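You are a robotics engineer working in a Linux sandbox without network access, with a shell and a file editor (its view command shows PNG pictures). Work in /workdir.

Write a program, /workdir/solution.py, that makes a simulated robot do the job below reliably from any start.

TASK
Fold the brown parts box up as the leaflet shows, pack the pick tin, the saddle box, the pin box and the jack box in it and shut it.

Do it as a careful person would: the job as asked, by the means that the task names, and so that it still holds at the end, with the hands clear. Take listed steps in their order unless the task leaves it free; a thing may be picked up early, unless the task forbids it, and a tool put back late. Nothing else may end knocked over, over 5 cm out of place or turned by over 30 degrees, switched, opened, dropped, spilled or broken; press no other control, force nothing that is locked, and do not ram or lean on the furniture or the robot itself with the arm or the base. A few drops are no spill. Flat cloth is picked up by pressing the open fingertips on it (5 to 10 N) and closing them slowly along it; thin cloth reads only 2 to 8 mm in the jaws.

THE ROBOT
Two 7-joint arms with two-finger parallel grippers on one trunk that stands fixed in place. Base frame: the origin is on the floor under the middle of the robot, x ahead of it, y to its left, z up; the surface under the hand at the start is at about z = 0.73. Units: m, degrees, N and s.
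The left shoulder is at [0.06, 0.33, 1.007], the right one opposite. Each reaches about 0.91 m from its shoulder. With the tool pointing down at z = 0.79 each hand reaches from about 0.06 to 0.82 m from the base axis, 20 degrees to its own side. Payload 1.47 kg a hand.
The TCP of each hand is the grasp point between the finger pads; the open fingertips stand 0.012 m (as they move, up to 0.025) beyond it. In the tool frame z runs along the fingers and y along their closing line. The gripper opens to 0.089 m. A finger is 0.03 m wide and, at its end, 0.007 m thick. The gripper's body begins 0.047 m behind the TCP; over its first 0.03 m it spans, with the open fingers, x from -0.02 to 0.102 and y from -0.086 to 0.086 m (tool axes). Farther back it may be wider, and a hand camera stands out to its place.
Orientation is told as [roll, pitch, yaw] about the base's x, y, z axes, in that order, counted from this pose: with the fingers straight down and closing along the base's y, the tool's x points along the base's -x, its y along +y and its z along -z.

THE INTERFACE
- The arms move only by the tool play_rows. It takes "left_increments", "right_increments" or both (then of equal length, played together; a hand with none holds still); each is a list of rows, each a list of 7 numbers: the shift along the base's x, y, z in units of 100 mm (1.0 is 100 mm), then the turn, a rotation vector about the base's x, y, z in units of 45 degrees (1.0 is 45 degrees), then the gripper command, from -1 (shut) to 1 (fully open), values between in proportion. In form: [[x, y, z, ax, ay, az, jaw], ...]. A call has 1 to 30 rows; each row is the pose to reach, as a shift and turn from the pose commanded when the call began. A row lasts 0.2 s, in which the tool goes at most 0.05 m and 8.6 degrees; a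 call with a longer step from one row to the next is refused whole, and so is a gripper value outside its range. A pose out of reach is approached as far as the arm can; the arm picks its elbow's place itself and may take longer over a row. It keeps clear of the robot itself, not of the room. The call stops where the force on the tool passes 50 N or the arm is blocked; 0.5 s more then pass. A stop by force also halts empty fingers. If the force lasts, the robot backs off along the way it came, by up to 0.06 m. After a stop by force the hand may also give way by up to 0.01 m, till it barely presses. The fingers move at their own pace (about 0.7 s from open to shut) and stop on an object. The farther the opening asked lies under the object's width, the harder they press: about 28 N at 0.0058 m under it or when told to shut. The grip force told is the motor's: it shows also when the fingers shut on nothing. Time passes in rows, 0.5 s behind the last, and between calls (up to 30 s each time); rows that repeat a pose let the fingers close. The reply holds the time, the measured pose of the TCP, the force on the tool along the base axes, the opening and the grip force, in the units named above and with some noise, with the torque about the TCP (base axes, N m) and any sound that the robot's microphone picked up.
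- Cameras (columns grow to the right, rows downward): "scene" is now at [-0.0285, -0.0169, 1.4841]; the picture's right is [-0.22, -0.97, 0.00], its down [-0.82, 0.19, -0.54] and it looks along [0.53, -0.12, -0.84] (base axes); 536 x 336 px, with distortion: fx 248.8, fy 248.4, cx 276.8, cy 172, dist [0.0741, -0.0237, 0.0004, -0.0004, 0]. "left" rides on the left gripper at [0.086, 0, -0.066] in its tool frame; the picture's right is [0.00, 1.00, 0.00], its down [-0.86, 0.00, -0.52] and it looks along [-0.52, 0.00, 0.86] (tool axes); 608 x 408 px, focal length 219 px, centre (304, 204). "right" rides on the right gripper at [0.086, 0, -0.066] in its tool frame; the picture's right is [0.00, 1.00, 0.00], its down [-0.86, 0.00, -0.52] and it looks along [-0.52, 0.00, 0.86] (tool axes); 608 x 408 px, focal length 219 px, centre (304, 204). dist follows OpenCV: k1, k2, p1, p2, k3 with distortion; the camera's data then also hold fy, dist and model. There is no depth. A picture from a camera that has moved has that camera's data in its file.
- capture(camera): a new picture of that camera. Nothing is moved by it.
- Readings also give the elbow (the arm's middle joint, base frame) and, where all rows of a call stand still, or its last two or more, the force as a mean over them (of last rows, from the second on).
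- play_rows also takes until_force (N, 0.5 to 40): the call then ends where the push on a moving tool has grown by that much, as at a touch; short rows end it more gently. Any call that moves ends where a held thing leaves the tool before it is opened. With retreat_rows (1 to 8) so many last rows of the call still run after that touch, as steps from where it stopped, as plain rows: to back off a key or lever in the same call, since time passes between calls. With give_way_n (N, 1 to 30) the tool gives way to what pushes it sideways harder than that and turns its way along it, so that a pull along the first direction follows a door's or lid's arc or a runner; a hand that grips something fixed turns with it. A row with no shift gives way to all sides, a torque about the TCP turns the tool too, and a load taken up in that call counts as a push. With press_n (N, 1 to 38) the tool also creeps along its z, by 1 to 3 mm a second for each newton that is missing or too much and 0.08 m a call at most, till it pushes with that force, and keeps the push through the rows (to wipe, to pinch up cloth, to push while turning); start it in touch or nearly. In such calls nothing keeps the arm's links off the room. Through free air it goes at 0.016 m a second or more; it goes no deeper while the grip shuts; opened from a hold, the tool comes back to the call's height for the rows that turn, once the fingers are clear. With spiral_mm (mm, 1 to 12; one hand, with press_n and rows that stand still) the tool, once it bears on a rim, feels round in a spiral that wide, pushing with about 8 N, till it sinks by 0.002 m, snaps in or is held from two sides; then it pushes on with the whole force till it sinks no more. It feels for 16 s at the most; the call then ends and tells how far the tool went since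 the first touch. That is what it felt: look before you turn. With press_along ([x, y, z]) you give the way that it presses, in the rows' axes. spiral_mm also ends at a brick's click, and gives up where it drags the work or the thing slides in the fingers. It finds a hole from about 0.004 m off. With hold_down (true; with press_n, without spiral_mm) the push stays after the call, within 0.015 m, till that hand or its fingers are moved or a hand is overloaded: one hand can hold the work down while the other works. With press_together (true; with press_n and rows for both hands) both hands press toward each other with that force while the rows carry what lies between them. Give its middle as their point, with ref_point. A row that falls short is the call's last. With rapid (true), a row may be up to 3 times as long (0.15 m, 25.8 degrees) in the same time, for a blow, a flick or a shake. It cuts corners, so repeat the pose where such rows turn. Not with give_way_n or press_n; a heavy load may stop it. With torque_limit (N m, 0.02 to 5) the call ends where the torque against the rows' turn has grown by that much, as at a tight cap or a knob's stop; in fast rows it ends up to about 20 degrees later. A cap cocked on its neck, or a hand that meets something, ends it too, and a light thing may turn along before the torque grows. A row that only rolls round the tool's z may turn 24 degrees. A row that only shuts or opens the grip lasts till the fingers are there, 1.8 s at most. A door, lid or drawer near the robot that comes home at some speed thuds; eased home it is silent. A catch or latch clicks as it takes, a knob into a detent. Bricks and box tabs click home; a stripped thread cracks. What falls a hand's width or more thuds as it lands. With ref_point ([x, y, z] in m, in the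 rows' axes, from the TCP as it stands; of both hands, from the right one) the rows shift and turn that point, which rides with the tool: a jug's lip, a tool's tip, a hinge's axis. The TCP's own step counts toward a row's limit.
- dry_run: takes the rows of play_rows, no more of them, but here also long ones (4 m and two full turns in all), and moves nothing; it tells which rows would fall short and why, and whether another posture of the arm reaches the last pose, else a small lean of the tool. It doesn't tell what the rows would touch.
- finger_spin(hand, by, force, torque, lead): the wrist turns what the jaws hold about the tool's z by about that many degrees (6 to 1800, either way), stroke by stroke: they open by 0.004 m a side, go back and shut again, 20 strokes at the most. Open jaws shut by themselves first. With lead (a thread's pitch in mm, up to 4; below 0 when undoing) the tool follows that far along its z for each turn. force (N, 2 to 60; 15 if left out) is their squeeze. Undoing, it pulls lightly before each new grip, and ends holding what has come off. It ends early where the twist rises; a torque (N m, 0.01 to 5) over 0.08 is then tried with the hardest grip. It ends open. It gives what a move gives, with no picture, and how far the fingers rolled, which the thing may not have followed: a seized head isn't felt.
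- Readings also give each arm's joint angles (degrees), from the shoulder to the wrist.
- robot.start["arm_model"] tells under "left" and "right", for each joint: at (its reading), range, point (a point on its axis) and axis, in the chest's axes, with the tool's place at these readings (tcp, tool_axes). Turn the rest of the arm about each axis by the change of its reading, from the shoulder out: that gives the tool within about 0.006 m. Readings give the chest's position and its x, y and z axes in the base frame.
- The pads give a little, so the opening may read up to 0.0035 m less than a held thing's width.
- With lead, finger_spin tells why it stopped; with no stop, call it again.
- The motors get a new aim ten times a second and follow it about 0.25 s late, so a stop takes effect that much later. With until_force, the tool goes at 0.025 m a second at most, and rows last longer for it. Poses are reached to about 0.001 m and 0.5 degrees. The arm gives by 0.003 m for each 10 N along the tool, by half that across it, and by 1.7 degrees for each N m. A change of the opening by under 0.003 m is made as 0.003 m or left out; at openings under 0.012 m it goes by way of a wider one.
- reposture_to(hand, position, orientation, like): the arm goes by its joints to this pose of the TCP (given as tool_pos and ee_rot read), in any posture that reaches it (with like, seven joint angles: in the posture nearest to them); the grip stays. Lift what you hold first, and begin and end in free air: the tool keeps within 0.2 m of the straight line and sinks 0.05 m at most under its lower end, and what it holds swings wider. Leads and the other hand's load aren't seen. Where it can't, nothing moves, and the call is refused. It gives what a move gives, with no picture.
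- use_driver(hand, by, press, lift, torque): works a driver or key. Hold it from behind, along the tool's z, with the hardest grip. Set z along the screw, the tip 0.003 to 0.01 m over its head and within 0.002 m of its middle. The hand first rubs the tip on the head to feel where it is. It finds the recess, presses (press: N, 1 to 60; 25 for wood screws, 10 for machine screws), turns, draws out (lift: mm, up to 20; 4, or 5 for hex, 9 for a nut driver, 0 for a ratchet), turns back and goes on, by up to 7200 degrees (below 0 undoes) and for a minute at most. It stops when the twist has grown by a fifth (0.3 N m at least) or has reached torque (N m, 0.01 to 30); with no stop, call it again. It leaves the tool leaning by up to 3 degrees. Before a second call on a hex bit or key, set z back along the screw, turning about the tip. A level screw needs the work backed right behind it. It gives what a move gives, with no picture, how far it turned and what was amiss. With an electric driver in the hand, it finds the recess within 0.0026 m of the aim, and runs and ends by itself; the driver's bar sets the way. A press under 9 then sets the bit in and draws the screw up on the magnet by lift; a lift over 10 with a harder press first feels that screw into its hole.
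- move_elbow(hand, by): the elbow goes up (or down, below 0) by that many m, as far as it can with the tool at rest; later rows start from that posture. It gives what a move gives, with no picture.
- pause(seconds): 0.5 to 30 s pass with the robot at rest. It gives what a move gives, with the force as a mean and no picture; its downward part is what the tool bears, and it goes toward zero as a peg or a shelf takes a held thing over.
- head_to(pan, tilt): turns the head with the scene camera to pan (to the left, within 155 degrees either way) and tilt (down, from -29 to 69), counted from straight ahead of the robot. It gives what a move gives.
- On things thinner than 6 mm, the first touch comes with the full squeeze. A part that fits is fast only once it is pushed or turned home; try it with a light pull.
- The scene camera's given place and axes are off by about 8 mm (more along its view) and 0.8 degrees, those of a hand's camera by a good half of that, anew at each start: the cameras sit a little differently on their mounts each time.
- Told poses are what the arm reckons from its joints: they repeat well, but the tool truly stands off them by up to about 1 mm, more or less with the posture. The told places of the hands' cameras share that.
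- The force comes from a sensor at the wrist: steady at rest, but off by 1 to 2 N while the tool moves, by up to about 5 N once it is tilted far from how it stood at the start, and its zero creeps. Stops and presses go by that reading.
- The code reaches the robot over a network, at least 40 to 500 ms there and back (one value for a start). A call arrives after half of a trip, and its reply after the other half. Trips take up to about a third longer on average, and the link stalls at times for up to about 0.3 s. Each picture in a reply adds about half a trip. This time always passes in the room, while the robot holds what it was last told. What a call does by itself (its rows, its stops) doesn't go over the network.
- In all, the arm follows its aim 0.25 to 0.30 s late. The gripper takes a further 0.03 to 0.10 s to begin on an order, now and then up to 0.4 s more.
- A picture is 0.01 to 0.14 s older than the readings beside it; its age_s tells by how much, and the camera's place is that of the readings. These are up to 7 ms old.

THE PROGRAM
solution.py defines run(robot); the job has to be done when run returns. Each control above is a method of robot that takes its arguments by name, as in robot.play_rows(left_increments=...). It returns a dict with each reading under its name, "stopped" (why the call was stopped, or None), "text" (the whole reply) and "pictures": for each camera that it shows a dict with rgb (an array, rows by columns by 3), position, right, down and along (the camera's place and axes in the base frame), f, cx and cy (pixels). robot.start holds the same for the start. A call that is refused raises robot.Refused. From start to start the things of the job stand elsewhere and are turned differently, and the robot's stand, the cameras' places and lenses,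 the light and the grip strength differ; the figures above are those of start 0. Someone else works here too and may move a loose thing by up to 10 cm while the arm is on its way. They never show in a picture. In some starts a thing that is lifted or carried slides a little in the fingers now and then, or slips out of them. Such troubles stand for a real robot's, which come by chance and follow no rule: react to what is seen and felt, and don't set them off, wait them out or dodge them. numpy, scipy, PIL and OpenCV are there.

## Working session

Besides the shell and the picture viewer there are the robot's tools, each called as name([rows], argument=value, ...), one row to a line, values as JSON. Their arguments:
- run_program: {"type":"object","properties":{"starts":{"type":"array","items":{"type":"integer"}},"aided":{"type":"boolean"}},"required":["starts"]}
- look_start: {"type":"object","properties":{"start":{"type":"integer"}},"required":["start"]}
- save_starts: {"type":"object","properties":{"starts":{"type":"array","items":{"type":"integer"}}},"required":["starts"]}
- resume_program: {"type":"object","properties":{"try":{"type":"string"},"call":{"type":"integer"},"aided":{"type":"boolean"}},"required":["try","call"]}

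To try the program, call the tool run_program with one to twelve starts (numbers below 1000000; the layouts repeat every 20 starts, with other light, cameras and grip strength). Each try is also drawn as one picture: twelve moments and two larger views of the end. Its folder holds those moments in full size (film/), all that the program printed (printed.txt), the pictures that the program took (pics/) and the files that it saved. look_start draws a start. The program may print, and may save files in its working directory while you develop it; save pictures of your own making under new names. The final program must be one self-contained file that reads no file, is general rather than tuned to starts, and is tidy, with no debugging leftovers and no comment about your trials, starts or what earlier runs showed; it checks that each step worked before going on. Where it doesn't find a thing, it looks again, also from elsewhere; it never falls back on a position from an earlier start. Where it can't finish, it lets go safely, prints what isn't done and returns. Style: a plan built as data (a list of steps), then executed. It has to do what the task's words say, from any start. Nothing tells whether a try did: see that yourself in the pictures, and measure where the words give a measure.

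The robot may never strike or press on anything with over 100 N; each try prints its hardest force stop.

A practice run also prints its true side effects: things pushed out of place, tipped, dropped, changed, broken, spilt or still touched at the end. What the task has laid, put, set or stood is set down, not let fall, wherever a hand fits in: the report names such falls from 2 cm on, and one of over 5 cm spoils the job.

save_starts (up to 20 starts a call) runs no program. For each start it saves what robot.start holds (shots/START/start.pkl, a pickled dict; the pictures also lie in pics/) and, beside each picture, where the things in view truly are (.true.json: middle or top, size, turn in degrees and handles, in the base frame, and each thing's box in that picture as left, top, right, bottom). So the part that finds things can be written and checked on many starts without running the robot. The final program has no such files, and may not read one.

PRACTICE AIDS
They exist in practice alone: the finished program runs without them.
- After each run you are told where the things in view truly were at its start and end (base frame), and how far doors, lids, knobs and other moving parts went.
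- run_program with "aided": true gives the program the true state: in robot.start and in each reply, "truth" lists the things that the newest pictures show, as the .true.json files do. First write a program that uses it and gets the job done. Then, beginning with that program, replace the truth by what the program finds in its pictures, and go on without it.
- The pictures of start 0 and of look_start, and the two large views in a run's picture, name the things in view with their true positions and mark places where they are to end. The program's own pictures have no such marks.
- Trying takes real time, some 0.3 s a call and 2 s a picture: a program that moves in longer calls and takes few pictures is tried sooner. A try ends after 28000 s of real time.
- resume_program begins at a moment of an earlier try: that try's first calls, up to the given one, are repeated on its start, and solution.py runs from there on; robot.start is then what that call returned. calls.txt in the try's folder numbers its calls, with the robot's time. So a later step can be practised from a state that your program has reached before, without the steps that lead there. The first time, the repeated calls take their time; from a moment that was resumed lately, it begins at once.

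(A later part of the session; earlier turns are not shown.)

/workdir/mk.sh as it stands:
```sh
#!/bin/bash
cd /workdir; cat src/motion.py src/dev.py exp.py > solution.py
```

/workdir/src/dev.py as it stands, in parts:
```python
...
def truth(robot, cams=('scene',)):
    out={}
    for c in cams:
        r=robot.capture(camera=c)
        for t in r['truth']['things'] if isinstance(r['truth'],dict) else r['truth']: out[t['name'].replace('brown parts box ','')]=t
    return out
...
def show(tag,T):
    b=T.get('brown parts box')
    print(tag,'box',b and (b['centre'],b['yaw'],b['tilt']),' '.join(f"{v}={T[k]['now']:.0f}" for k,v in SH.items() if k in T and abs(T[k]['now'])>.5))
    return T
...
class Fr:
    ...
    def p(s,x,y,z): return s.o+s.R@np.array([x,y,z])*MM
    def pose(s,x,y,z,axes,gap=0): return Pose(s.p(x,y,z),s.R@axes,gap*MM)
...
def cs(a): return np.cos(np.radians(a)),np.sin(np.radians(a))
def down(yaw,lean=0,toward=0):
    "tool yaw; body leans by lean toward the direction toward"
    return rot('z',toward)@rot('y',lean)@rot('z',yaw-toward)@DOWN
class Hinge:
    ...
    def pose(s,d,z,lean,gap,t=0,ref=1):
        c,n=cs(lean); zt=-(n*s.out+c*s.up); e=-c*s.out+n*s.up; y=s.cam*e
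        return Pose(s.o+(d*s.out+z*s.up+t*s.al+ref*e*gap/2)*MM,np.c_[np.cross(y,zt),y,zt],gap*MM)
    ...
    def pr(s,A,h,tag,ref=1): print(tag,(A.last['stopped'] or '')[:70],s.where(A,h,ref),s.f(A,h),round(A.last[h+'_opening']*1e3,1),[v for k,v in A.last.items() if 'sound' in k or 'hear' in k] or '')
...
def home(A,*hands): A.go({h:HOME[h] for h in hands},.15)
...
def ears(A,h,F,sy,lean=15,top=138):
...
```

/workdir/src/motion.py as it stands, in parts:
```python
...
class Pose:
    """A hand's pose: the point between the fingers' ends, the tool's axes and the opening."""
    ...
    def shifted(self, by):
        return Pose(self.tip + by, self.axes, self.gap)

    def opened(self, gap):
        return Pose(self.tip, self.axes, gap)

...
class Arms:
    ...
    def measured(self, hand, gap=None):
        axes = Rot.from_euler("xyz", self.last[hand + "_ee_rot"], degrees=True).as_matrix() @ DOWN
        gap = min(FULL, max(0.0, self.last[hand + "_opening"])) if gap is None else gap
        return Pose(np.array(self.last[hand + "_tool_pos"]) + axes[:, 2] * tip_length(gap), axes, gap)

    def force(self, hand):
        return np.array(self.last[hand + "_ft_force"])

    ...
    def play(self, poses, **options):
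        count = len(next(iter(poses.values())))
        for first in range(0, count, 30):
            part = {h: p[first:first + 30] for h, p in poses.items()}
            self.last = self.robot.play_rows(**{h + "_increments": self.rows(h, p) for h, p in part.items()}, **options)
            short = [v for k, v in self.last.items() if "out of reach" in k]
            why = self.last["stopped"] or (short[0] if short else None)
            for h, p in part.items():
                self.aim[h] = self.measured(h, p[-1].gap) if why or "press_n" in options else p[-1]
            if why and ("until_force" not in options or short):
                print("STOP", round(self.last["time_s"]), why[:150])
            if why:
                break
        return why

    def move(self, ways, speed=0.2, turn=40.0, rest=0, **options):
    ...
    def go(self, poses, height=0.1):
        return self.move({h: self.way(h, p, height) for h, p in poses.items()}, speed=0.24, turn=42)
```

```bash
cd /workdir && tail -n +76 runs/023_start0/calls.txt | tr '\n' ';' | sed 's/play_rows/p/g'
cat >> src/dev.py <<'E'
def tips(H,inner,outer,t=0):
    "pose from the inner corners of both fingers' ends (d,z)"
    i,o=np.array(inner,float),np.array(outer,float); v=i-o
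    return H.pose(*o,np.degrees(np.arctan2(v[1],-v[0])),np.hypot(*v),t)
E
cat > exp.py <<'E'
def run(robot):
    A=Arms(robot); t0=time.time()
    F=Fr((.4535,.0143),-1)
    H=Hinge(F,(0,-69.1),(0,-1),cam=-1); h=R; t=0
    w=103; l0=5; g=50; z0=.2
    def arc(a,r,lean,gap,under=1.2): return H.pose(r*cs(a)[0]+under*cs(a)[1],z0+1.2+r*cs(a)[1]-under*cs(a)[0],lean,gap,t)
    A.aim[R]=arc(8,w-6,15.4,g); A.aim[L]=A.measured(L)
    def s(tag,ref=1): H.pr(A,h,tag,ref); show('',truth(robot))
    A.move({h:[arc(8,w-6,30,g),arc(8,w-8,52,30)]},speed=.04); s('pitch')
    A.move({h:arc(9,w-20,52,30)},speed=.04); s('in')
    A.move({h:[arc(20,72,52,30),arc(35,55,52,24),arc(55,45,35,20),arc(75,43,15,20),arc(90,43,0,20)]},speed=.06); s('up')
    A.move({h:[arc(70,43,20,20),arc(50,43,40,24),arc(47,125,40,24)]},speed=.1); s('off')
    print('time',time.time()-t0)
E
./mk.sh
```

```text
76 137.4 s capture;77 141.6 s p;78 142.8 s p;79 147.2 s p;80 150.2 s p;81 150.2 s capture;82 152.5 s p;83 156.2 s p;84 159.3 s p;85 159.3 s capture;86 161.6 s p;87 166.0 s p;88 167.4 s p;89 168.6 s p;90 170.0 s p;91 170.1 s capture;92 171.5 s p;93 171.6 s capture;94 173.0 s p;95 173.1 s capture;96 175.1 s p;97 175.2 s capture;98 176.4 s p;99 176.5 s capture;
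```

```bash
cd /workdir && cat >> src/dev.py <<'E'
_play=Arms.play; LOG=[]
def play(self,*a,**k):
    r=_play(self,*a,**k); LOG.append((self.last['time_s'],{h:(p.tip,p.axes,p.gap) for h,p in self.aim.items()})); pickle.dump(LOG,open('aims.pkl','wb')); return r
Arms.play=play
def resume(A,run):
    LOG[:]=[e for e in pickle.load(open(f'/workdir/runs/{run}/aims.pkl','rb')) if e[0]<=A.last['time_s']+.3]
    A.aim={h:Pose(*v) for h,v in LOG[-1][1].items()}
E
sed -i 's/A.aim\[L\]=A.measured(L)/A.aim[L]=Fr((.452,.0175),0).pose(0,8,-2,down(270,25,90)); import os; print(os.getcwd(), os.path.exists("\/workdir\/runs"))/' exp.py; ./mk.sh
```

```text
(no output)
```

resume_program(try="023_start0", call=91, aided=true)

```text
start 0: the program ran to its end; ended at 177 s after 8 calls; force stops 1, the hardest at 50 N; side effects: parts box is still touched; picture: runs/024_start0/film.png
truly, at the start (base frame, m): brown parts box middle [0.424, 0.0, 0.731], turned -104.0 degrees; pick tin middle [0.458, -0.197, 0.738], turned 12.0 degrees; brown parts box inside top [0.425, -0.001, 0.733], turned -104.0 degrees; saddle box middle [0.362, -0.173, 0.738], turned 10.0 degrees; pin box middle [0.55, -0.21, 0.738], turned -13.0 degrees; jack box middle [0.416, -0.293, 0.739], turned -17.0 degrees; brown parts box left side middle [0.45, 0.108, 0.731], turned to 0.0 degrees (shut 90.0, open 0.0); brown parts box left back ear middle [0.541, 0.085, 0.731], turned to 0.0 degrees (shut 90.0, open 0.0); brown parts box back wall middle [0.515, -0.022, 0.731], turned to -0.0 degrees (shut 90.0, open 0.0); brown parts box left front ear middle [0.358, 0.13, 0.731], turned to -0.0 degrees (shut 90.0, open 0.0); brown parts box front wall middle [0.332, 0.022, 0.731],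 turned to -0.0 degrees (shut 90.0, open 0.0); brown parts box wall top middle [0.305, 0.029, 0.731], turned to -0.0 degrees (shut 90.0, open 0.0); thumb nut middle [0.508, -0.572, 0.896], turned -90.0 degrees; brown parts box left lid wing middle [0.627, 0.053, 0.731], turned to 0.0 degrees (shut 90.0, open 0.0); brown parts box lid middle [0.601, -0.044, 0.731], turned to -0.0 degrees (shut 90.0, open 0.0); brown parts box right side middle [0.397, -0.108, 0.731], turned to 0.0 degrees (shut 90.0, open 0.0)
truly, at the end (base frame, m): brown parts box middle [0.458, 0.042, 0.731], turned -2.0 degrees; pick tin middle [0.329, -0.421, 0.738], turned 0.0 degrees; brown parts box inside top [0.458, 0.044, 0.733], turned -2.0 degrees; saddle box middle [0.33, -0.341, 0.738], turned 0.0 degrees; pin box middle [0.419, -0.401, 0.738], turned 0.0 degrees; jack box middle [0.416, -0.293, 0.739], turned -17.0 degrees; brown parts box front wall middle [0.456, -0.052, 0.732], turned to 1.1 degrees (shut 90.0, open 0.0); brown parts box right side middle [0.554, 0.039, 0.754], turned to 66.8 degrees (shut 90.0, open 0.0); brown parts box left side middle [0.362, 0.044, 0.754], turned to 67.2 degrees (shut 90.0, open 0.0); brown parts box left front ear middle [0.386, -0.032, 0.765], turned to 70.3 degrees (shut 90.0, open 0.0); brown parts box right front ear middle [0.527, -0.036, 0.765], turned to 69.3 degrees (shut 90.0, open 0.0); brown parts box back wall middle [0.461, 0.136, 0.731], turned to 0.0 degrees (shut 90.0, open 0.0); brown parts box left back ear middle [0.388, 0.118, 0.764], turned to 70.7 degrees (shut 90.0, open 0.0); brown parts box right back ear middle [0.533, 0.116, 0.764], turned to 68.4 degrees (shut 90.0, open 0.0); brown parts box wall top middle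 [0.455, -0.08, 0.732], turned to -1.1 degrees (shut 90.0, open 0.0); brown parts box inner wall middle [0.454, -0.107, 0.732], turned to -1.1 degrees (shut 90.0, open 0.0)
truly, parts that move: brown parts box left side turns from 90 (shut) to 0 (open) degrees: 0 at the start, 0 to 70.3 on the way, 67.2 at the end; brown parts box left back ear turns from 90 (shut) to 0 (open) degrees: 0 at the start, 0 to 71.3 on the way, 70.7 at the end; brown parts box back wall turns from 90 (shut) to 0 (open) degrees: -0 at the start, -0 to 0.1 on the way, 0 at the end; brown parts box left front ear turns from 90 (shut) to 0 (open) degrees: -0 at the start, -0.8 to 139.7 on the way, 70.3 at the end; brown parts box front wall turns from 90 (shut) to 0 (open) degrees: -0 at the start, -0 to 3.5 on the way, 1.1 at the end; brown parts box wall top turns from 90 (shut) to 0 (open) degrees: -0 at the start, -1.2 to 4.6 on the way, -1.1 at the end; brown parts box left lid wing turns from 90 (shut) to 0 (open) degrees: 0 at the start, 0 to 0 on the way, 0 at the end; brown parts box lid turns from 90 (shut) to 0 (open) degrees: -0 at the start, -0 to -0 on the way, -0 at the end
/workdir/runs/024_start0 True
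pitch  [99.2 12.  -0.1] [8.  0.8 0. ] 30.8 
 box ([0.454, 0.016, 0.731], -1.0, 0) LS=67 RS=67 LFE=71 RFE=70 LBE=71 RBE=69 FW=2 WT=4 IW=4
in  [94.  11.5  1.2] [16.   1.6  0.2] 31.6 
 box ([0.456, 0.02, 0.731], -1.0, 0) LS=67 RS=67 LFE=71 RFE=70 LBE=71 RBE=69 FW=1 WT=5 IW=4
STOP 174 stopped in row 4 (left hand): the force on the tool passed its limit at 50 N (the readings are from after the stop); the commanded pose is now the mea
up stopped in row 4 (left hand): the force on the tool passed its limit a [80.3 24.2  2.3] [-0.1  0.8 -0.1] 23.7 
 box ([0.457, 0.042, 0.731], -2.0, 0) LS=67 RS=67 LFE=70 RFE=69 LBE=71 RBE=68 FW=1 WT=-1 IW=-1
off  [86.9 91.4 -1. ] [-0.2  0.   0.1] 24.4 
 box ([0.458, 0.042, 0.731], -2.0, 0) LS=67 RS=67 LFE=70 RFE=69 LBE=71 RBE=68 FW=1 WT=-1 IW=-1
time 6.5526392459869385
```

```bash
cd /workdir && cat > exp.py <<'E'
def run(robot):
    A=Arms(robot); t0=time.time()
    resume(A,'024_start0') if 0 else None
    F=Fr((.4535,.0143),-1)
    H=Hinge(F,(0,-69.1),(0,-1),cam=-1); h=R; t=0
    w=103; l0=5; g=50; z0=.2
    def arc(a,r,lean,gap,under=1.2): return H.pose(r*cs(a)[0]+under*cs(a)[1],z0+1.2+r*cs(a)[1]-under*cs(a)[0],lean,gap,t)
    A.aim[R]=arc(8,w-6,15.4,g); A.aim[L]=Fr((.452,.0175),0).pose(0,8,-2,down(270,25,90))
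    def s(tag,ref=1): H.pr(A,h,tag,ref); show('',truth(robot))
    for p in ((93,27,30,50),(87,38,45,40),(78,44,48,36),(68,44,48,36),(55,40,48,30)):
        A.move({h:H.pose(*p)},speed=.04); s(p)
    A.move({h:[arc(55,45,35,20),arc(75,43,15,20),arc(90,43,0,20)]},speed=.06); s('up')
    A.move({h:[arc(70,43,20,20),arc(50,43,40,24),arc(47,125,40,24)]},speed=.1); s('off')
    print('time',time.time()-t0)
E
./mk.sh
```

```text
(no output)
```

resume_program(try="023_start0", call=91, aided=true)

```text
start 0: the program ran to its end; ended at 181 s after 14 calls; force stops 0; side effects: parts box is still touched; picture: runs/025_start0/film.png
truly, at the start (base frame, m): brown parts box middle [0.424, 0.0, 0.731], turned -104.0 degrees; pick tin middle [0.458, -0.197, 0.738], turned 12.0 degrees; brown parts box inside top [0.425, -0.001, 0.733], turned -104.0 degrees; saddle box middle [0.362, -0.173, 0.738], turned 10.0 degrees; pin box middle [0.55, -0.21, 0.738], turned -13.0 degrees; jack box middle [0.416, -0.293, 0.739], turned -17.0 degrees; brown parts box left side middle [0.45, 0.108, 0.731], turned to 0.0 degrees (shut 90.0, open 0.0); brown parts box left back ear middle [0.541, 0.085, 0.731], turned to 0.0 degrees (shut 90.0, open 0.0); brown parts box back wall middle [0.515, -0.022, 0.731], turned to -0.0 degrees (shut 90.0, open 0.0); brown parts box left front ear middle [0.358, 0.13, 0.731], turned to -0.0 degrees (shut 90.0, open 0.0); brown parts box front wall middle [0.332, 0.022, 0.731], turned to -0.0 degrees (shut 90.0, open 0.0); brown parts box wall top middle [0.305, 0.029, 0.731], turned to -0.0 degrees (shut 90.0, open 0.0); thumb nut middle [0.508, -0.572, 0.896], turned -90.0 degrees; brown parts box left lid wing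 middle [0.627, 0.053, 0.731], turned to 0.0 degrees (shut 90.0, open 0.0); brown parts box lid middle [0.601, -0.044, 0.731], turned to -0.0 degrees (shut 90.0, open 0.0); brown parts box right side middle [0.397, -0.108, 0.731], turned to 0.0 degrees (shut 90.0, open 0.0)
truly, at the end (base frame, m): brown parts box middle [0.454, 0.015, 0.731], turned -1.0 degrees; pick tin middle [0.329, -0.421, 0.738], turned 0.0 degrees; brown parts box inside top [0.454, 0.017, 0.733], turned -1.0 degrees; saddle box middle [0.33, -0.341, 0.738], turned 0.0 degrees; pin box middle [0.419, -0.401, 0.738], turned 0.0 degrees; jack box middle [0.416, -0.293, 0.739], turned -17.0 degrees; brown parts box inner wall middle [0.452, -0.108, 0.79], turned to 2.7 degrees (shut 90.0, open 0.0); brown parts box back wall middle [0.456, 0.109, 0.731], turned to 0.1 degrees (shut 90.0, open 0.0); brown parts box left back ear middle [0.382, 0.091, 0.765], turned to 71.2 degrees (shut 90.0, open 0.0); brown parts box right back ear middle [0.53, 0.089, 0.765], turned to 69.0 degrees (shut 90.0, open 0.0); brown parts box wall top middle [0.452, -0.093, 0.767], turned to 12.0 degrees (shut 90.0, open 0.0); brown parts box right side middle [0.552, 0.013, 0.754], turned to 63.5 degrees (shut 90.0, open 0.0); brown parts box left side middle [0.357, 0.017, 0.754], turned to 64.3 degrees (shut 90.0, open 0.0); brown parts box front wall middle [0.453, -0.072, 0.748], turned to 41.9 degrees (shut 90.0, open 0.0); brown parts box left front ear middle [0.381, -0.059, 0.766], turned to 70.8 degrees (shut 90.0, open 0.0); brown parts box right front ear middle [0.526, -0.062, 0.766], turned to 69.8 degrees (shut 90.0, open 0.0)
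truly, parts that move: brown parts box left side turns from 90 (shut) to 0 (open) degrees: 0 at the start, 0 to 67.2 on the way, 64.3 at the end; brown parts box left back ear turns from 90 (shut) to 0 (open) degrees: 0 at the start, 0 to 71.3 on the way, 71.2 at the end; brown parts box back wall turns from 90 (shut) to 0 (open) degrees: -0 at the start, -0 to 0.1 on the way, 0.1 at the end; brown parts box left front ear turns from 90 (shut) to 0 (open) degrees: -0 at the start, -0 to 90 on the way, 70.8 at the end; brown parts box front wall turns from 90 (shut) to 0 (open) degrees: -0 at the start, -0 to 88 on the way, 41.9 at the end; brown parts box wall top turns from 90 (shut) to 0 (open) degrees: -0 at the start, -0 to 32.3 on the way, 12 at the end; brown parts box left lid wing turns from 90 (shut) to 0 (open) degrees: 0 at the start, 0 to 0 on the way, 0 at the end; brown parts box lid turns from 90 (shut) to 0 (open) degrees: -0 at the start, -0.1 to -0 on the way, -0.1 at the end
(93, 27, 30, 50)  [97.1 26.5 -0.3] [6.7 0.4 0.4] 50.8 
 box ([0.454, 0.014, 0.731], -1.0, 0) LS=67 RS=67 LFE=71 RFE=70 LBE=71 RBE=69 FW=7 WT=8 IW=7
(87, 38, 45, 40)  [91.9 36.7 -0.2] [ 7.9  1.8 -0.1] 41.6 
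 box ([0.454, 0.015, 0.731], -1.0, 0) LS=67 RS=67 LFE=71 RFE=70 LBE=71 RBE=69 FW=7 WT=14 IW=13
(78, 44, 48, 36)  [81.5 43.9  0.3] [ 6.9  2.9 -0.2] 36.8 
 box ([0.454, 0.015, 0.731], -1.0, 0) LS=67 RS=67 LFE=71 RFE=70 LBE=71 RBE=69 FW=4 WT=32 IW=16
(68, 44, 48, 36)  [68.9 42.2 -0.4] [ 3.7 -0.3 -0. ] 36.8 
 box ([0.454, 0.015, 0.731], -1.0, 0) LS=67 RS=67 LFE=71 RFE=70 LBE=71 RBE=69 FW=16 WT=27 IW=10
(55, 40, 48, 30)  [56.5 38.9 -0.7] [4.6 0.2 1.1] 30.4 
 box ([0.454, 0.015, 0.731], -1.0, 0) LS=67 RS=67 LFE=71 RFE=70 LBE=71 RBE=69 FW=23 WT=27 IW=9
up  [ 1.3 43.  -2. ] [ 3.5  0.9 -1.3] 20.4 
 box ([0.454, 0.015, 0.731], -1.0, 0) LS=64 RS=64 LFE=90 RFE=90 LBE=71 RBE=69 FW=88 WT=12 IW=3
off  [84.5 91.9 -1.1] [0.4 0.2 0.6] 23.1 
 box ([0.454, 0.015, 0.731], -1.0, 0) LS=64 RS=64 LFE=71 RFE=70 LBE=71 RBE=69 FW=42 WT=12 IW=3
time 9.971415996551514
```

```bash
cd /workdir
cat > exp.py <<'E'
def run(robot):
    A=Arms(robot); t0=time.time()
    resume(A,'025_start0')
    F=Fr((.4538,.015),-1)
    H=Hinge(F,(0,-69.1),(0,-1),cam=-1); h=R; t=0
    def s(tag,ref=1): H.pr(A,h,tag,ref); show('',truth(robot))
    A.move({h:[tips(H,(95,70),(136,51)),tips(H,(80,28),(121,9))]},speed=.15)
    A.move({h:[tips(H,(50,30),(91,11)),tips(H,(16,40),(57,21))]},speed=.06); s('fw')
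    for i,o in (((0,72),(41,53)),((-19,71),(22,52)),((-35,56),(4,38)),((-32,36),(2,28)),((-21,24),(1.5,22)),((-8.5,21),(1.5,21)),((-6,21),(-1,21))):
        A.move({h:tips(H,i,o)},speed=.04); s(i)
    print(A.last['text'][:300])
    A.move({h:tips(H,(-25,21),(15,21))},speed=.04); s('open')
    print('time',time.time()-t0)
E
./mk.sh
```

```text
(no output)
```

resume_program(try="025_start0", call=105, aided=true)

```text
start 0: the program ran to its end; ended at 203 s after 19 calls; force stops 0; side effects: parts box is still touched; parts box roll is still touched; parts box inner is still touched; picture: runs/026_start0/film.png
truly, at the start (base frame, m): brown parts box middle [0.424, 0.0, 0.731], turned -104.0 degrees; pick tin middle [0.458, -0.197, 0.738], turned 12.0 degrees; brown parts box inside top [0.425, -0.001, 0.733], turned -104.0 degrees; saddle box middle [0.362, -0.173, 0.738], turned 10.0 degrees; pin box middle [0.55, -0.21, 0.738], turned -13.0 degrees; jack box middle [0.416, -0.293, 0.739], turned -17.0 degrees; brown parts box left side middle [0.45, 0.108, 0.731], turned to 0.0 degrees (shut 90.0, open 0.0); brown parts box left back ear middle [0.541, 0.085, 0.731], turned to 0.0 degrees (shut 90.0, open 0.0); brown parts box back wall middle [0.515, -0.022, 0.731], turned to -0.0 degrees (shut 90.0, open 0.0); brown parts box left front ear middle [0.358, 0.13, 0.731], turned to -0.0 degrees (shut 90.0, open 0.0); brown parts box front wall middle [0.332, 0.022, 0.731], turned to -0.0 degrees (shut 90.0, open 0.0); brown parts box wall top middle [0.305, 0.029, 0.731], turned to -0.0 degrees (shut 90.0, open 0.0); thumb nut middle [0.508, -0.572, 0.896], turned -90.0 degrees; brown parts box left lid wing middle [0.627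, 0.053, 0.731], turned to 0.0 degrees (shut 90.0, open 0.0); brown parts box lid middle [0.601, -0.044, 0.731], turned to -0.0 degrees (shut 90.0, open 0.0); brown parts box right side middle [0.397, -0.108, 0.731], turned to 0.0 degrees (shut 90.0, open 0.0)
truly, at the end (base frame, m): brown parts box middle [0.455, 0.015, 0.731], turned -1.0 degrees; brown parts box inside top [0.455, 0.016, 0.733], turned -1.0 degrees; saddle box middle [0.33, -0.341, 0.738], turned 0.0 degrees; jack box middle [0.416, -0.293, 0.739], turned -17.0 degrees; brown parts box wall top middle [0.454, -0.042, 0.781], turned to 52.7 degrees (shut 90.0, open 0.0); brown parts box front wall middle [0.454, -0.05, 0.756], turned to 101.2 degrees (shut 90.0, open 0.0); brown parts box inner wall middle [0.454, -0.015, 0.788], turned to 12.2 degrees (shut 90.0, open 0.0); brown parts box right front ear middle [0.53, -0.031, 0.761], turned to 137.0 degrees (shut 90.0, open 0.0); brown parts box left front ear middle [0.379, -0.028, 0.761], turned to 137.0 degrees (shut 90.0, open 0.0); brown parts box back wall middle [0.456, 0.108, 0.731], turned to 0.0 degrees (shut 90.0, open 0.0); brown parts box left back ear middle [0.387, 0.09, 0.763], turned to 71.2 degrees (shut 90.0, open 0.0); brown parts box right back ear middle [0.526, 0.089, 0.763], turned to 69.0 degrees (shut 90.0, open 0.0); brown parts box right side middle [0.549, 0.013, 0.755], turned to 71.6 degrees (shut 90.0, open 0.0); brown parts box left side middle [0.361, 0.016, 0.755], turned to 71.6 degrees (shut 90.0, open 0.0); brown parts box lid middle [0.458, 0.197, 0.732], turned to -0.0 degrees (shut 90.0, open 0.0); brown parts box left lid wing middle [0.358, 0.202, 0.732], turned to 0.0 degrees (shut 90.0, open 0.0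)
truly, parts that move: brown parts box left side turns from 90 (shut) to 0 (open) degrees: 0 at the start, 0 to 71.6 on the way, 71.6 at the end; brown parts box left back ear turns from 90 (shut) to 0 (open) degrees: 0 at the start, 0 to 71.3 on the way, 71.2 at the end; brown parts box back wall turns from 90 (shut) to 0 (open) degrees: -0 at the start, -0 to 0.1 on the way, 0 at the end; brown parts box left front ear turns from 90 (shut) to 0 (open) degrees: -0 at the start, -0 to 137 on the way, 137 at the end; brown parts box front wall turns from 90 (shut) to 0 (open) degrees: -0 at the start, -0 to 103.7 on the way, 101.2 at the end; brown parts box wall top turns from 90 (shut) to 0 (open) degrees: -0 at the start, -0 to 52.7 on the way, 52.7 at the end; brown parts box left lid wing turns from 90 (shut) to 0 (open) degrees: 0 at the start, 0 to 0 on the way, 0 at the end; brown parts box lid turns from 90 (shut) to 0 (open) degrees: -0 at the start, -0.1 to -0 on the way, -0 at the end
fw  [56.  20.6 -1.7] [ 2.4 -0.4  1.5] 44.5 
 box ([0.454, 0.015, 0.731], -1.0, 0) LS=63 RS=63 LFE=86 RFE=86 LBE=71 RBE=69 FW=82 WT=13 IW=3
(0, 72)  [39.5 52.6 -0.8] [ 1.9 -0.5  0.5] 44.5 
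 box ([0.454, 0.015, 0.731], -1.0, 0) LS=63 RS=63 LFE=93 RFE=93 LBE=71 RBE=69 FW=89 WT=17 IW=4
(-19, 71)  [20.6 51.8 -1.5] [2.4 0.4 1.3] 44.9 
 box ([0.454, 0.015, 0.731], -1.0, 0) LS=64 RS=63 LFE=110 RFE=109 LBE=71 RBE=69 FW=98 WT=18 IW=5
(-35, 56)  [ 1.6 41.4  0.1] [0.8 6.9 0.4] 44.9 
 box ([0.454, 0.015, 0.731], -1.0, 0) LS=63 RS=63 LFE=123 RFE=123 LBE=71 RBE=69 FW=102 WT=32 IW=11
(-32, 36)  [ 0.7 31.7  0.6] [0.4 6.9 1.2] 38.7 
 box ([0.454, 0.015, 0.731], -1.0, 0) LS=62 RS=62 LFE=122 RFE=122 LBE=71 RBE=69 FW=102 WT=31 IW=10
(-21, 24)  [-1.7 31.3  1.2] [-0.6 17.6 -1.9] 29.6 
 box ([0.454, 0.015, 0.731], -1.0, 0) LS=62 RS=62 LFE=131 RFE=131 LBE=71 RBE=69 FW=104 WT=37 IW=13
STOP 194 stopped in row 1 (right hand): the held thing left the tool; the commanded pose is now the measured one
(-8.5, 21) stopped in row 1 (right hand): the held thing left the tool; the comma [-0.4 33.7  1.4] [0.4 2.3 0.5] 29.6 
 box ([0.454, 0.015, 0.731], -1.0, 0) LS=64 RS=64 LFE=132 RFE=132 LBE=71 RBE=69 FW=103 WT=40 IW=13
(-6, 21)  [ 1.7 32.4  2.1] [-6.2 23.3 -5.3] 29.6 
 box ([0.455, 0.015, 0.731], -1.0, 0) LS=66 RS=66 LFE=132 RFE=132 LBE=71 RBE=69 FW=101 WT=47 IW=10
time_s: 195.0
left_tool_pos: [0.4555, 0.0332, 0.7609]
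left_ee_rot: [0.7, -24.8, -91.3]
left_ft_force: [0.1, 0.4, 3.2]
left_wrist_torque: [-0.02, 0.11, -0.04]
left_opening: 0.0
left_finger_force: 21.6
left_joint angles: [-0.5, 25.4, 33.6, 133.0, 31.2, 15.0, 88.4]
left_elbow: [0.225, 0.302, 1.253]
rig
open  [13.3 27.1  2.6] [-1.5 14.  -1.4] 43.9 
 box ([0.455, 0.015, 0.731], -1.0, 0) LS=72 RS=72 LFE=137 RFE=137 LBE=71 RBE=69 FW=101 WT=53 IW=12
time 15.605377435684204
```

```bash
cd /workdir && ls runs/026_start0/pics runs/026_start0/film | tr '\n' ' '; cat > crop.py <<'E'
import sys,cv2,numpy as np,glob
# crop.py out x0 y0 x1 y1 scale cols files...
out=sys.argv[1]; x0,y0,x1,y1=map(int,sys.argv[2:6]); sc=float(sys.argv[6]); cols=int(sys.argv[7])
ims=[]
for f in sys.argv[8:]:
    im=cv2.resize(cv2.imread(f)[y0:y1,x0:x1],None,fx=sc,fy=sc,interpolation=cv2.INTER_CUBIC); cv2.putText(im,f.split('/')[-1][:12],(2,12),0,.45,(0,255,255),1); ims.append(im)
h=max(i.shape[0] for i in ims); w=max(i.shape[1] for i in ims)
ims=[cv2.copyMakeBorder(i,0,h-i.shape[0],0,w-i.shape[1],0) for i in ims]
while len(ims)%cols: ims.append(ims[0]*0)
cv2.imwrite(out,np.vstack([np.hstack(ims[i:i+cols]) for i in range(0,len(ims),cols)]))
E
python3 crop.py v/a.png 190 120 310 210 3 4 $(ls runs/026_start0/pics/*scene.png | tail -8)
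```

```text
runs/026_start0/film: 00_170s.png 01_181s.png 02_181s.png 03_184s.png 04_186s.png 05_187s.png 06_191s.png 07_192s.png 08_194s.png 09_195s.png 10_202s.png 11_203s.png  runs/026_start0/pics: 141_scene.json 141_scene.png 144_scene.json 144_scene.png 146_scene.json 146_scene.png 148_scene.json 148_scene.png 150_scene.json 150_scene.png 152_scene.json 152_scene.png 154_scene.json 154_scene.png 156_scene.json 156_scene.png 158_scene.json 158_scene.png 160_scene.json 160_scene.png 
```

View /workdir/v/a.png

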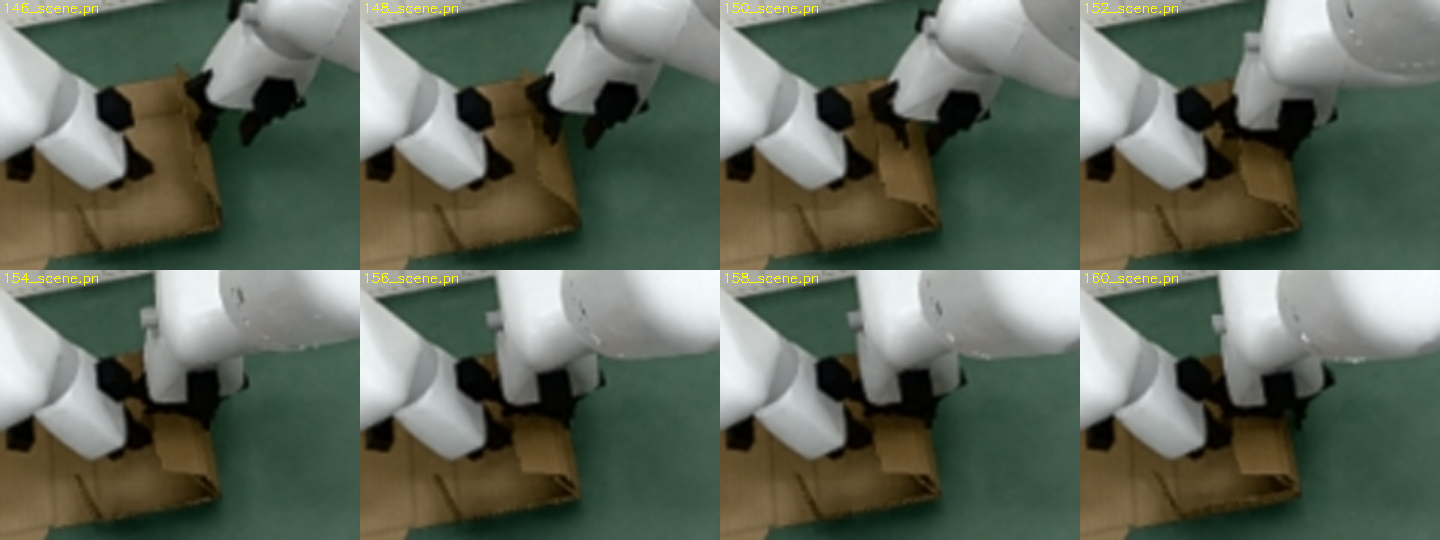

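```bash
cd /workdir && tail -n +106 runs/026_start0/calls.txt | tr '\n' ';' | sed 's/play_rows/p/g'
cat > exp.py <<'E'
def run(robot):
    A=Arms(robot); t0=time.time()
    resume(A,'026_start0')
    F=Fr((.4538,.015),-1)
    H=Hinge(F,(0,-69.1),(0,-1),cam=-1); h=R; t=0
    def s(tag,ref=1): H.pr(A,h,tag,ref); show('',truth(robot,('right',)))
    s('0')
    for u in (.2,.4,.6,.8,1):
        i=np.array((-19,71))*(1-u)+u*np.array((-35,56)); o=np.array((22,52))*(1-u)+u*np.array((4,38))
        A.move({h:tips(H,i,o)},speed=.02); s(i); print(A.last['right_wrist_torque'],A.last['right_finger_force'],A.force(L))
E
./mk.sh
```

```text
106 182.6 s p;107 184.4 s p;108 184.4 s capture;109 186.1 s p;110 186.2 s capture;111 187.4 s p;112 187.5 s capture;113 189.3 s p;114 189.3 s capture;115 191.0 s p;116 191.0 s capture;117 192.2 s p;118 192.2 s capture;119 193.7 s p;120 193.7 s capture;121 195.0 s p;122 195.0 s capture;123 202.4 s p;124 202.4 s capture;
```

resume_program(try="026_start0", call=112, aided=true)

```text
start 0: the program ran to its end; ended at 194 s after 11 calls; force stops 0; side effects: parts box is still touched; parts box inner is still touched; picture: runs/027_start0/film.png
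truly, at the start (base frame, m): brown parts box middle [0.424, 0.0, 0.731], turned -104.0 degrees; pick tin middle [0.458, -0.197, 0.738], turned 12.0 degrees; brown parts box inside top [0.425, -0.001, 0.733], turned -104.0 degrees; saddle box middle [0.362, -0.173, 0.738], turned 10.0 degrees; pin box middle [0.55, -0.21, 0.738], turned -13.0 degrees; jack box middle [0.416, -0.293, 0.739], turned -17.0 degrees; brown parts box left side middle [0.45, 0.108, 0.731], turned to 0.0 degrees (shut 90.0, open 0.0); brown parts box left back ear middle [0.541, 0.085, 0.731], turned to 0.0 degrees (shut 90.0, open 0.0); brown parts box back wall middle [0.515, -0.022, 0.731], turned to -0.0 degrees (shut 90.0, open 0.0); brown parts box left front ear middle [0.358, 0.13, 0.731], turned to -0.0 degrees (shut 90.0, open 0.0); brown parts box front wall middle [0.332, 0.022, 0.731], turned to -0.0 degrees (shut 90.0, open 0.0); brown parts box wall top middle [0.305, 0.029, 0.731], turned to -0.0 degrees (shut 90.0, open 0.0); thumb nut middle [0.508, -0.572, 0.896], turned -90.0 degrees; brown parts box left lid wing middle [0.627, 0.053, 0.731], turned to 0.0 degrees (shut 90.0, open 0.0); brown parts box lid middle [0.601, -0.044, 0.731], turned to -0.0 degrees (shut 90.0, open 0.0); brown parts box right side middle [0.397, -0.108, 0.731], turned to 0.0 degrees (shut 90.0, open 0.0)
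truly, at the end (base frame, m): brown parts box middle [0.454, 0.015, 0.731], turned -1.0 degrees; pick tin middle [0.329, -0.421, 0.738], turned 0.0 degrees; brown parts box inside top [0.454, 0.017, 0.733], turned -1.0 degrees; saddle box middle [0.33, -0.341, 0.738], turned 0.0 degrees; pin box middle [0.419, -0.401, 0.738], turned 0.0 degrees; jack box middle [0.416, -0.293, 0.739], turned -17.0 degrees; brown parts box wall top middle [0.453, -0.043, 0.782], turned to 29.8 degrees (shut 90.0, open 0.0); brown parts box inner wall middle [0.454, -0.022, 0.8], turned to 10.8 degrees (shut 90.0, open 0.0); brown parts box front wall middle [0.453, -0.05, 0.756], turned to 100.7 degrees (shut 90.0, open 0.0); brown parts box back wall middle [0.456, 0.109, 0.731], turned to 0.1 degrees (shut 90.0, open 0.0); brown parts box left front ear middle [0.379, -0.035, 0.765], turned to 119.3 degrees (shut 90.0, open 0.0); brown parts box right front ear middle [0.528, -0.038, 0.765], turned to 119.3 degrees (shut 90.0, open 0.0); brown parts box left back ear middle [0.382, 0.091, 0.765], turned to 71.2 degrees (shut 90.0, open 0.0); brown parts box right back ear middle [0.53, 0.089, 0.765], turned to 69.0 degrees (shut 90.0, open 0.0); brown parts box right side middle [0.552, 0.013, 0.754], turned to 63.4 degrees (shut 90.0, open 0.0); brown parts box left side middle [0.357, 0.017, 0.754], turned to 63.9 degrees (shut 90.0, open 0.0)
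truly, parts that move: brown parts box left side turns from 90 (shut) to 0 (open) degrees: 0 at the start, 0 to 64.3 on the way, 63.9 at the end; brown parts box left back ear turns from 90 (shut) to 0 (open) degrees: 0 at the start, 0 to 71.2 on the way, 71.2 at the end; brown parts box back wall turns from 90 (shut) to 0 (open) degrees: -0 at the start, -0 to 0.1 on the way, 0.1 at the end; brown parts box left front ear turns from 90 (shut) to 0 (open) degrees: -0 at the start, -0 to 119.3 on the way, 119.3 at the end; brown parts box front wall turns from 90 (shut) to 0 (open) degrees: -0 at the start, -0 to 100.7 on the way, 100.7 at the end; brown parts box wall top turns from 90 (shut) to 0 (open) degrees: -0 at the start, -0 to 29.8 on the way, 29.8 at the end; brown parts box left lid wing turns from 90 (shut) to 0 (open) degrees: 0 at the start, 0 to 0 on the way, 0 at the end; brown parts box lid turns from 90 (shut) to 0 (open) degrees: -0 at the start, -0 to -0 on the way, -0 at the end
0  [20.7 51.9 -1.3] [2.2 0.3 1. ] 44.9 
 box ([0.454, 0.015, 0.731], -1.0, 0) LS=64 RS=63 LFE=110 RFE=109 LBE=71 RBE=69 FW=98 WT=18 IW=5
[-22.2  68. ]  [17.9 50.1 -1. ] [ 1.8  3.  -0.5] 45.6 
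 box ([0.454, 0.015, 0.731], -1.0, 0) LS=64 RS=63 LFE=111 RFE=111 LBE=71 RBE=69 FW=98 WT=21 IW=6
[0.05, 0.01, 0.02] 0.8 [-2.4  3.8 21.5]
[-25.4  65. ]  [14.  48.1 -0.8] [ 1.2  4.8 -0.4] 46.0 
 box ([0.454, 0.015, 0.731], -1.0, 0) LS=64 RS=63 LFE=113 RFE=113 LBE=71 RBE=69 FW=99 WT=23 IW=7
[0.0, 0.07, 0.06] 1.3 [-2.5  3.8 21.6]
[-28.6  62. ]  [10.2 46.2 -0.2] [1.6 5.3 0. ] 46.4 
 box ([0.454, 0.015, 0.731], -1.0, 0) LS=64 RS=63 LFE=115 RFE=115 LBE=71 RBE=69 FW=100 WT=25 IW=9
[0.1, 0.01, 0.02] 1.0 [-2.3  3.7 21.3]
[-31.8  59. ]  [ 6.  43.5  0.1] [1.5 5.8 0.2] 45.2 
 box ([0.454, 0.015, 0.731], -1.0, 0) LS=64 RS=63 LFE=117 RFE=117 LBE=71 RBE=69 FW=100 WT=28 IW=10
[0.14, 0.02, 0.02] 2.0 [-2.2  3.7 21.1]
[-35  56]  [ 2.7 40.9  0.2] [ 1.2  6.6 -0.2] 45.6 
 box ([0.454, 0.015, 0.731], -1.0, 0) LS=64 RS=63 LFE=119 RFE=119 LBE=71 RBE=69 FW=101 WT=30 IW=11
[0.15, 0.01, 0.0] 1.8 [-2.3  3.6 21.4]
```

```bash
cd /workdir && python3 crop.py v/a.png 180 100 430 330 2 3 $(ls runs/027_start0/pics/*right.png | tail -6)
```

```text
(no output)
```

View /workdir/v/a.png

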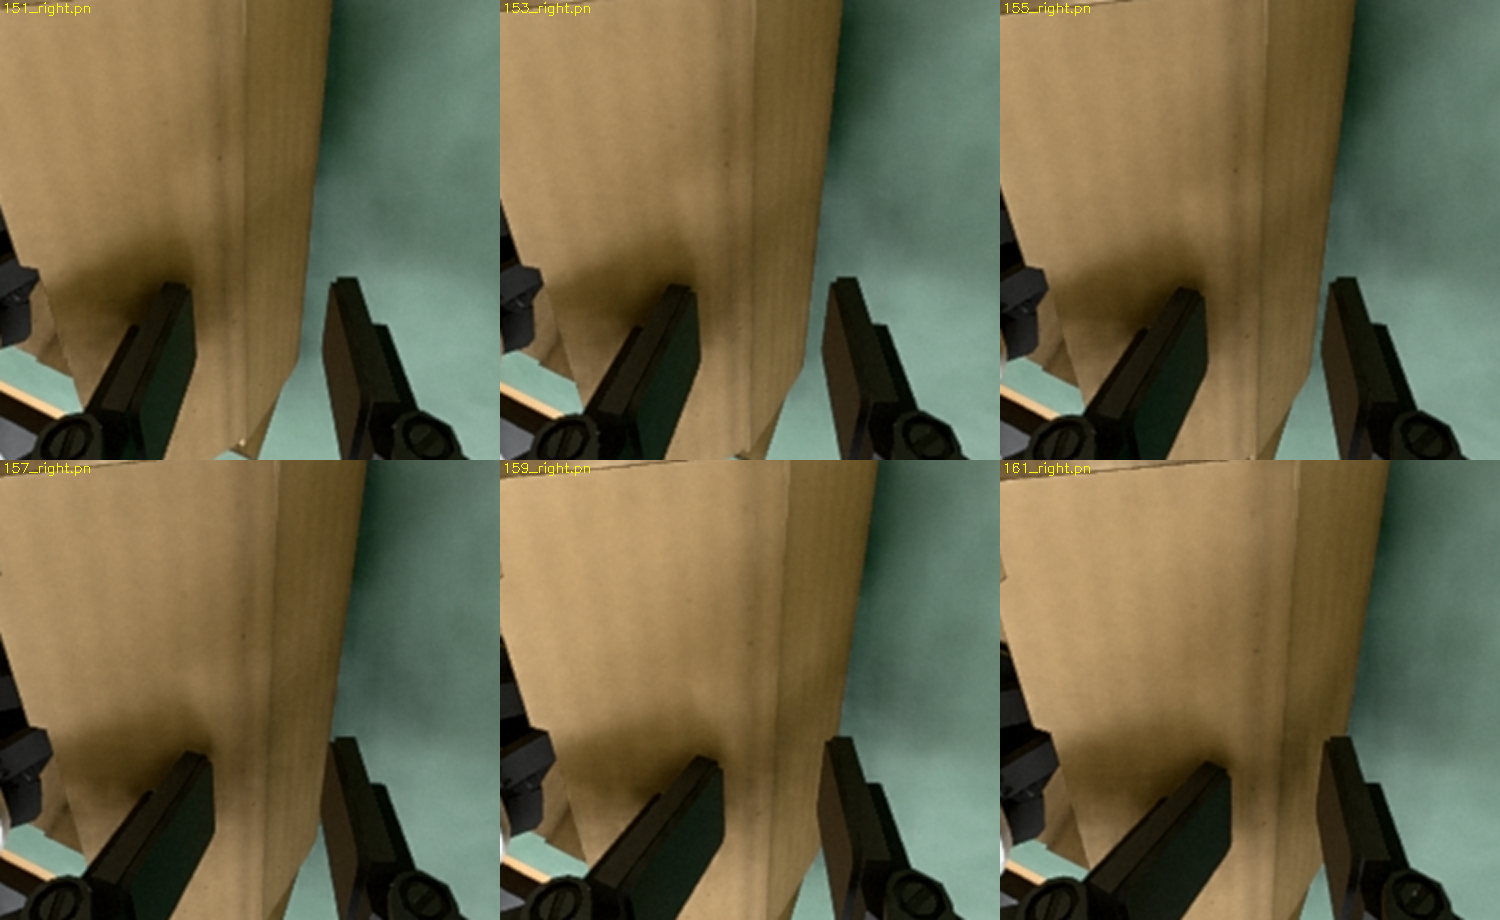

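```bash
cd /workdir
cat >> src/dev.py <<'E'
def u(a): return np.array(cs(a))
def chain(fw,wt,iw,r): return np.array([0,1.5])+49*u(fw)+6.9*u(fw+wt)+r*u(fw+wt+iw)
E
cat > exp.py <<'E'
def run(robot):
    A=Arms(robot); t0=time.time()
    resume(A,'025_start0')
    F=Fr((.4538,.015),-1)
    H=Hinge(F,(0,-69.1),(0,-1),cam=-1)
    def s(h,tag,ref=1): H.pr(A,h,tag,ref); show('',truth(robot))
    def iw(c,gap,r=22): return H.pose(*chain(*c,r),90-sum(c),gap,ref=0)
    A.go({R:tips(H,(150,75),(195,45),-45)})
    A.go({L:H.pose(68,100,18,44,ref=0)},.12)
    A.move({L:[H.pose(55,60,18,44,ref=0),iw((46,16,10),0)]},speed=.08,rest=1); s(L,'grip',0)
    for c in ((58,22,15),(66,30,25),(72,37,33),(76,43,41)):
        A.move({L:iw(c,0)},speed=.05,turn=25); s(L,c,0)
    print('time',time.time()-t0)
E
./mk.sh
```

```text
(no output)
```

resume_program(try="025_start0", call=105, aided=true)

```text
start 0: the program ran to its end; ended at 197 s after 12 calls; force stops 0; side effects: parts box inner is still touched; picture: runs/028_start0/film.png
truly, at the start (base frame, m): brown parts box middle [0.424, 0.0, 0.731], turned -104.0 degrees; pick tin middle [0.458, -0.197, 0.738], turned 12.0 degrees; brown parts box inside top [0.425, -0.001, 0.733], turned -104.0 degrees; saddle box middle [0.362, -0.173, 0.738], turned 10.0 degrees; pin box middle [0.55, -0.21, 0.738], turned -13.0 degrees; jack box middle [0.416, -0.293, 0.739], turned -17.0 degrees; brown parts box left side middle [0.45, 0.108, 0.731], turned to 0.0 degrees (shut 90.0, open 0.0); brown parts box left back ear middle [0.541, 0.085, 0.731], turned to 0.0 degrees (shut 90.0, open 0.0); brown parts box back wall middle [0.515, -0.022, 0.731], turned to -0.0 degrees (shut 90.0, open 0.0); brown parts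 box left front ear middle [0.358, 0.13, 0.731], turned to -0.0 degrees (shut 90.0, open 0.0); brown parts box front wall middle [0.332, 0.022, 0.731], turned to -0.0 degrees (shut 90.0, open 0.0); brown parts box wall top middle [0.305, 0.029, 0.731], turned to -0.0 degrees (shut 90.0, open 0.0); thumb nut middle [0.508, -0.572, 0.896], turned -90.0 degrees; brown parts box left lid wing middle [0.627, 0.053, 0.731], turned to 0.0 degrees (shut 90.0, open 0.0); brown parts box lid middle [0.601, -0.044, 0.731], turned to -0.0 degrees (shut 90.0, open 0.0); brown parts box right side middle [0.397, -0.108, 0.731], turned to 0.0 degrees (shut 90.0, open 0.0)
truly, at the end (base frame, m): brown parts box middle [0.452, 0.003, 0.732], turned -1.0 degrees; pick tin middle [0.329, -0.421, 0.738], turned 0.0 degrees; brown parts box inside top [0.452, 0.005, 0.734], turned -1.0 degrees; saddle box middle [0.33, -0.341, 0.738], turned 0.0 degrees; pin box middle [0.419, -0.401, 0.738], turned 0.0 degrees; jack box middle [0.416, -0.293, 0.739], turned -17.0 degrees; brown parts box inner wall middle [0.451, -0.047, 0.793], turned to 17.9 degrees (shut 90.0, open 0.0); brown parts box wall top middle [0.45, -0.072, 0.782], turned to 61.1 degrees (shut 90.0, open 0.0); brown parts box front wall middle [0.45, -0.07, 0.756], turned to 79.9 degrees (shut 90.0, open 0.0); brown parts box right front ear middle [0.521, -0.055, 0.766], turned to 108.8 degrees (shut 90.0, open 0.0); brown parts box left front ear middle [0.381, -0.052, 0.765], turned to 108.3 degrees (shut 90.0, open 0.0); brown parts box right side middle [0.548, 0.001, 0.755], turned to 67.9 degrees (shut 90.0, open 0.0); brown parts box left side middle [0.357, 0.005, 0.754], turned to 68.4 degrees (shut 90.0,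 open 0.0); brown parts box right back ear middle [0.526, 0.077, 0.765], turned to 68.7 degrees (shut 90.0, open 0.0); brown parts box left back ear middle [0.383, 0.08, 0.764], turned to 71.0 degrees (shut 90.0, open 0.0); brown parts box back wall middle [0.455, 0.097, 0.732], turned to -0.0 degrees (shut 90.0, open 0.0)
truly, parts that move: brown parts box left side turns from 90 (shut) to 0 (open) degrees: 0 at the start, 0 to 68.4 on the way, 68.4 at the end; brown parts box left back ear turns from 90 (shut) to 0 (open) degrees: 0 at the start, 0 to 71.2 on the way, 71 at the end; brown parts box back wall turns from 90 (shut) to 0 (open) degrees: -0 at the start, -0 to 0.1 on the way, -0 at the end; brown parts box left front ear turns from 90 (shut) to 0 (open) degrees: -0 at the start, -0 to 108.3 on the way, 108.3 at the end; brown parts box front wall turns from 90 (shut) to 0 (open) degrees: -0 at the start, -0 to 79.9 on the way, 79.9 at the end; brown parts box wall top turns from 90 (shut) to 0 (open) degrees: -0 at the start, -0 to 61.1 on the way, 61.1 at the end; brown parts box left lid wing turns from 90 (shut) to 0 (open) degrees: 0 at the start, 0 to 0 on the way, 0 at the end; brown parts box lid turns from 90 (shut) to 0 (open) degrees: -0 at the start, -0 to -0 on the way, -0 at the end
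grip  [46.4 64.8  0.6] [1.6 2.5 0. ] 2.9 
 box ([0.455, 0.016, 0.731], -2.0, 0) LS=64 RS=64 LFE=70 RFE=70 LBE=71 RBE=69 FW=43 WT=20 IW=8
(58, 22, 15)  [26.4 72.8  0.7] [-0.   2.4  0.8] 2.9 
 box ([0.455, 0.018, 0.732], -2.0, 0) LS=64 RS=64 LFE=70 RFE=69 LBE=71 RBE=69 FW=52 WT=29 IW=13
(66, 30, 25)  [10.1 72.5  0.4] [-0.7  3.8  2. ] 3.2 
 box ([0.454, 0.016, 0.732], -2.0, 0) LS=64 RS=64 LFE=73 RFE=72 LBE=71 RBE=69 FW=58 WT=45 IW=17
(72, 37, 33)  [-2.  69.1  0.3] [-0.4  3.   0.7] 3.2 
 box ([0.454, 0.013, 0.732], -2.0, 1) LS=65 RS=64 LFE=85 RFE=85 LBE=71 RBE=69 FW=66 WT=59 IW=16
(76, 43, 41)  [-9.7 63.9 -0.1] [-0.5  4.4  0.2] 3.2 
 box ([0.452, 0.003, 0.732], -1.0, 0) LS=68 RS=68 LFE=108 RFE=109 LBE=71 RBE=69 FW=80 WT=61 IW=18
time 10.356740951538086
```

```bash
cd /workdir && cat > exp.py <<'E'
def run(robot):
    A=Arms(robot); t0=time.time()
    resume(A,'028_start0')
    F=Fr((.4538,.015),-1)
    H=Hinge(F,(0,-69.1),(0,-1),cam=-1); t=-45
    def s(h,tag,ref=1): H.pr(A,h,tag,ref); show('',truth(robot))
    p=tips(H,(-12.5,66),(27,38),t)
    A.move({R:p.shifted(-.04*p.axes[:,2])}); A.move({R:p},speed=.05); s(R,'straddle')
    p=A.aim[L].opened(.014); A.move({L:[p,p.shifted(-.04*p.axes[:,2])]},speed=.08); A.move({L:A.aim[L].shifted([0,.05,.08])}); s(R,'free')
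    for i,o in (((-38,55),(0,32)),((-37,46),(0,28)),((-35,38),(0,24)),((-25,26),(0,21)),((-17,22),(0,21)),((-10,21),(0,21)),((-7,21),(-3,21))):
        A.move({R:tips(H,np.add(i,(20,0)),np.add(o,(20,0)),t)},speed=.04); s(R,i)
    print([k for k in A.last if k not in robot.start])
    A.move({R:tips(H,(0,21),(30,21),t)},speed=.04); s(R,'open')
    print('time',time.time()-t0)
E
./mk.sh
```

```text
(no output)
```

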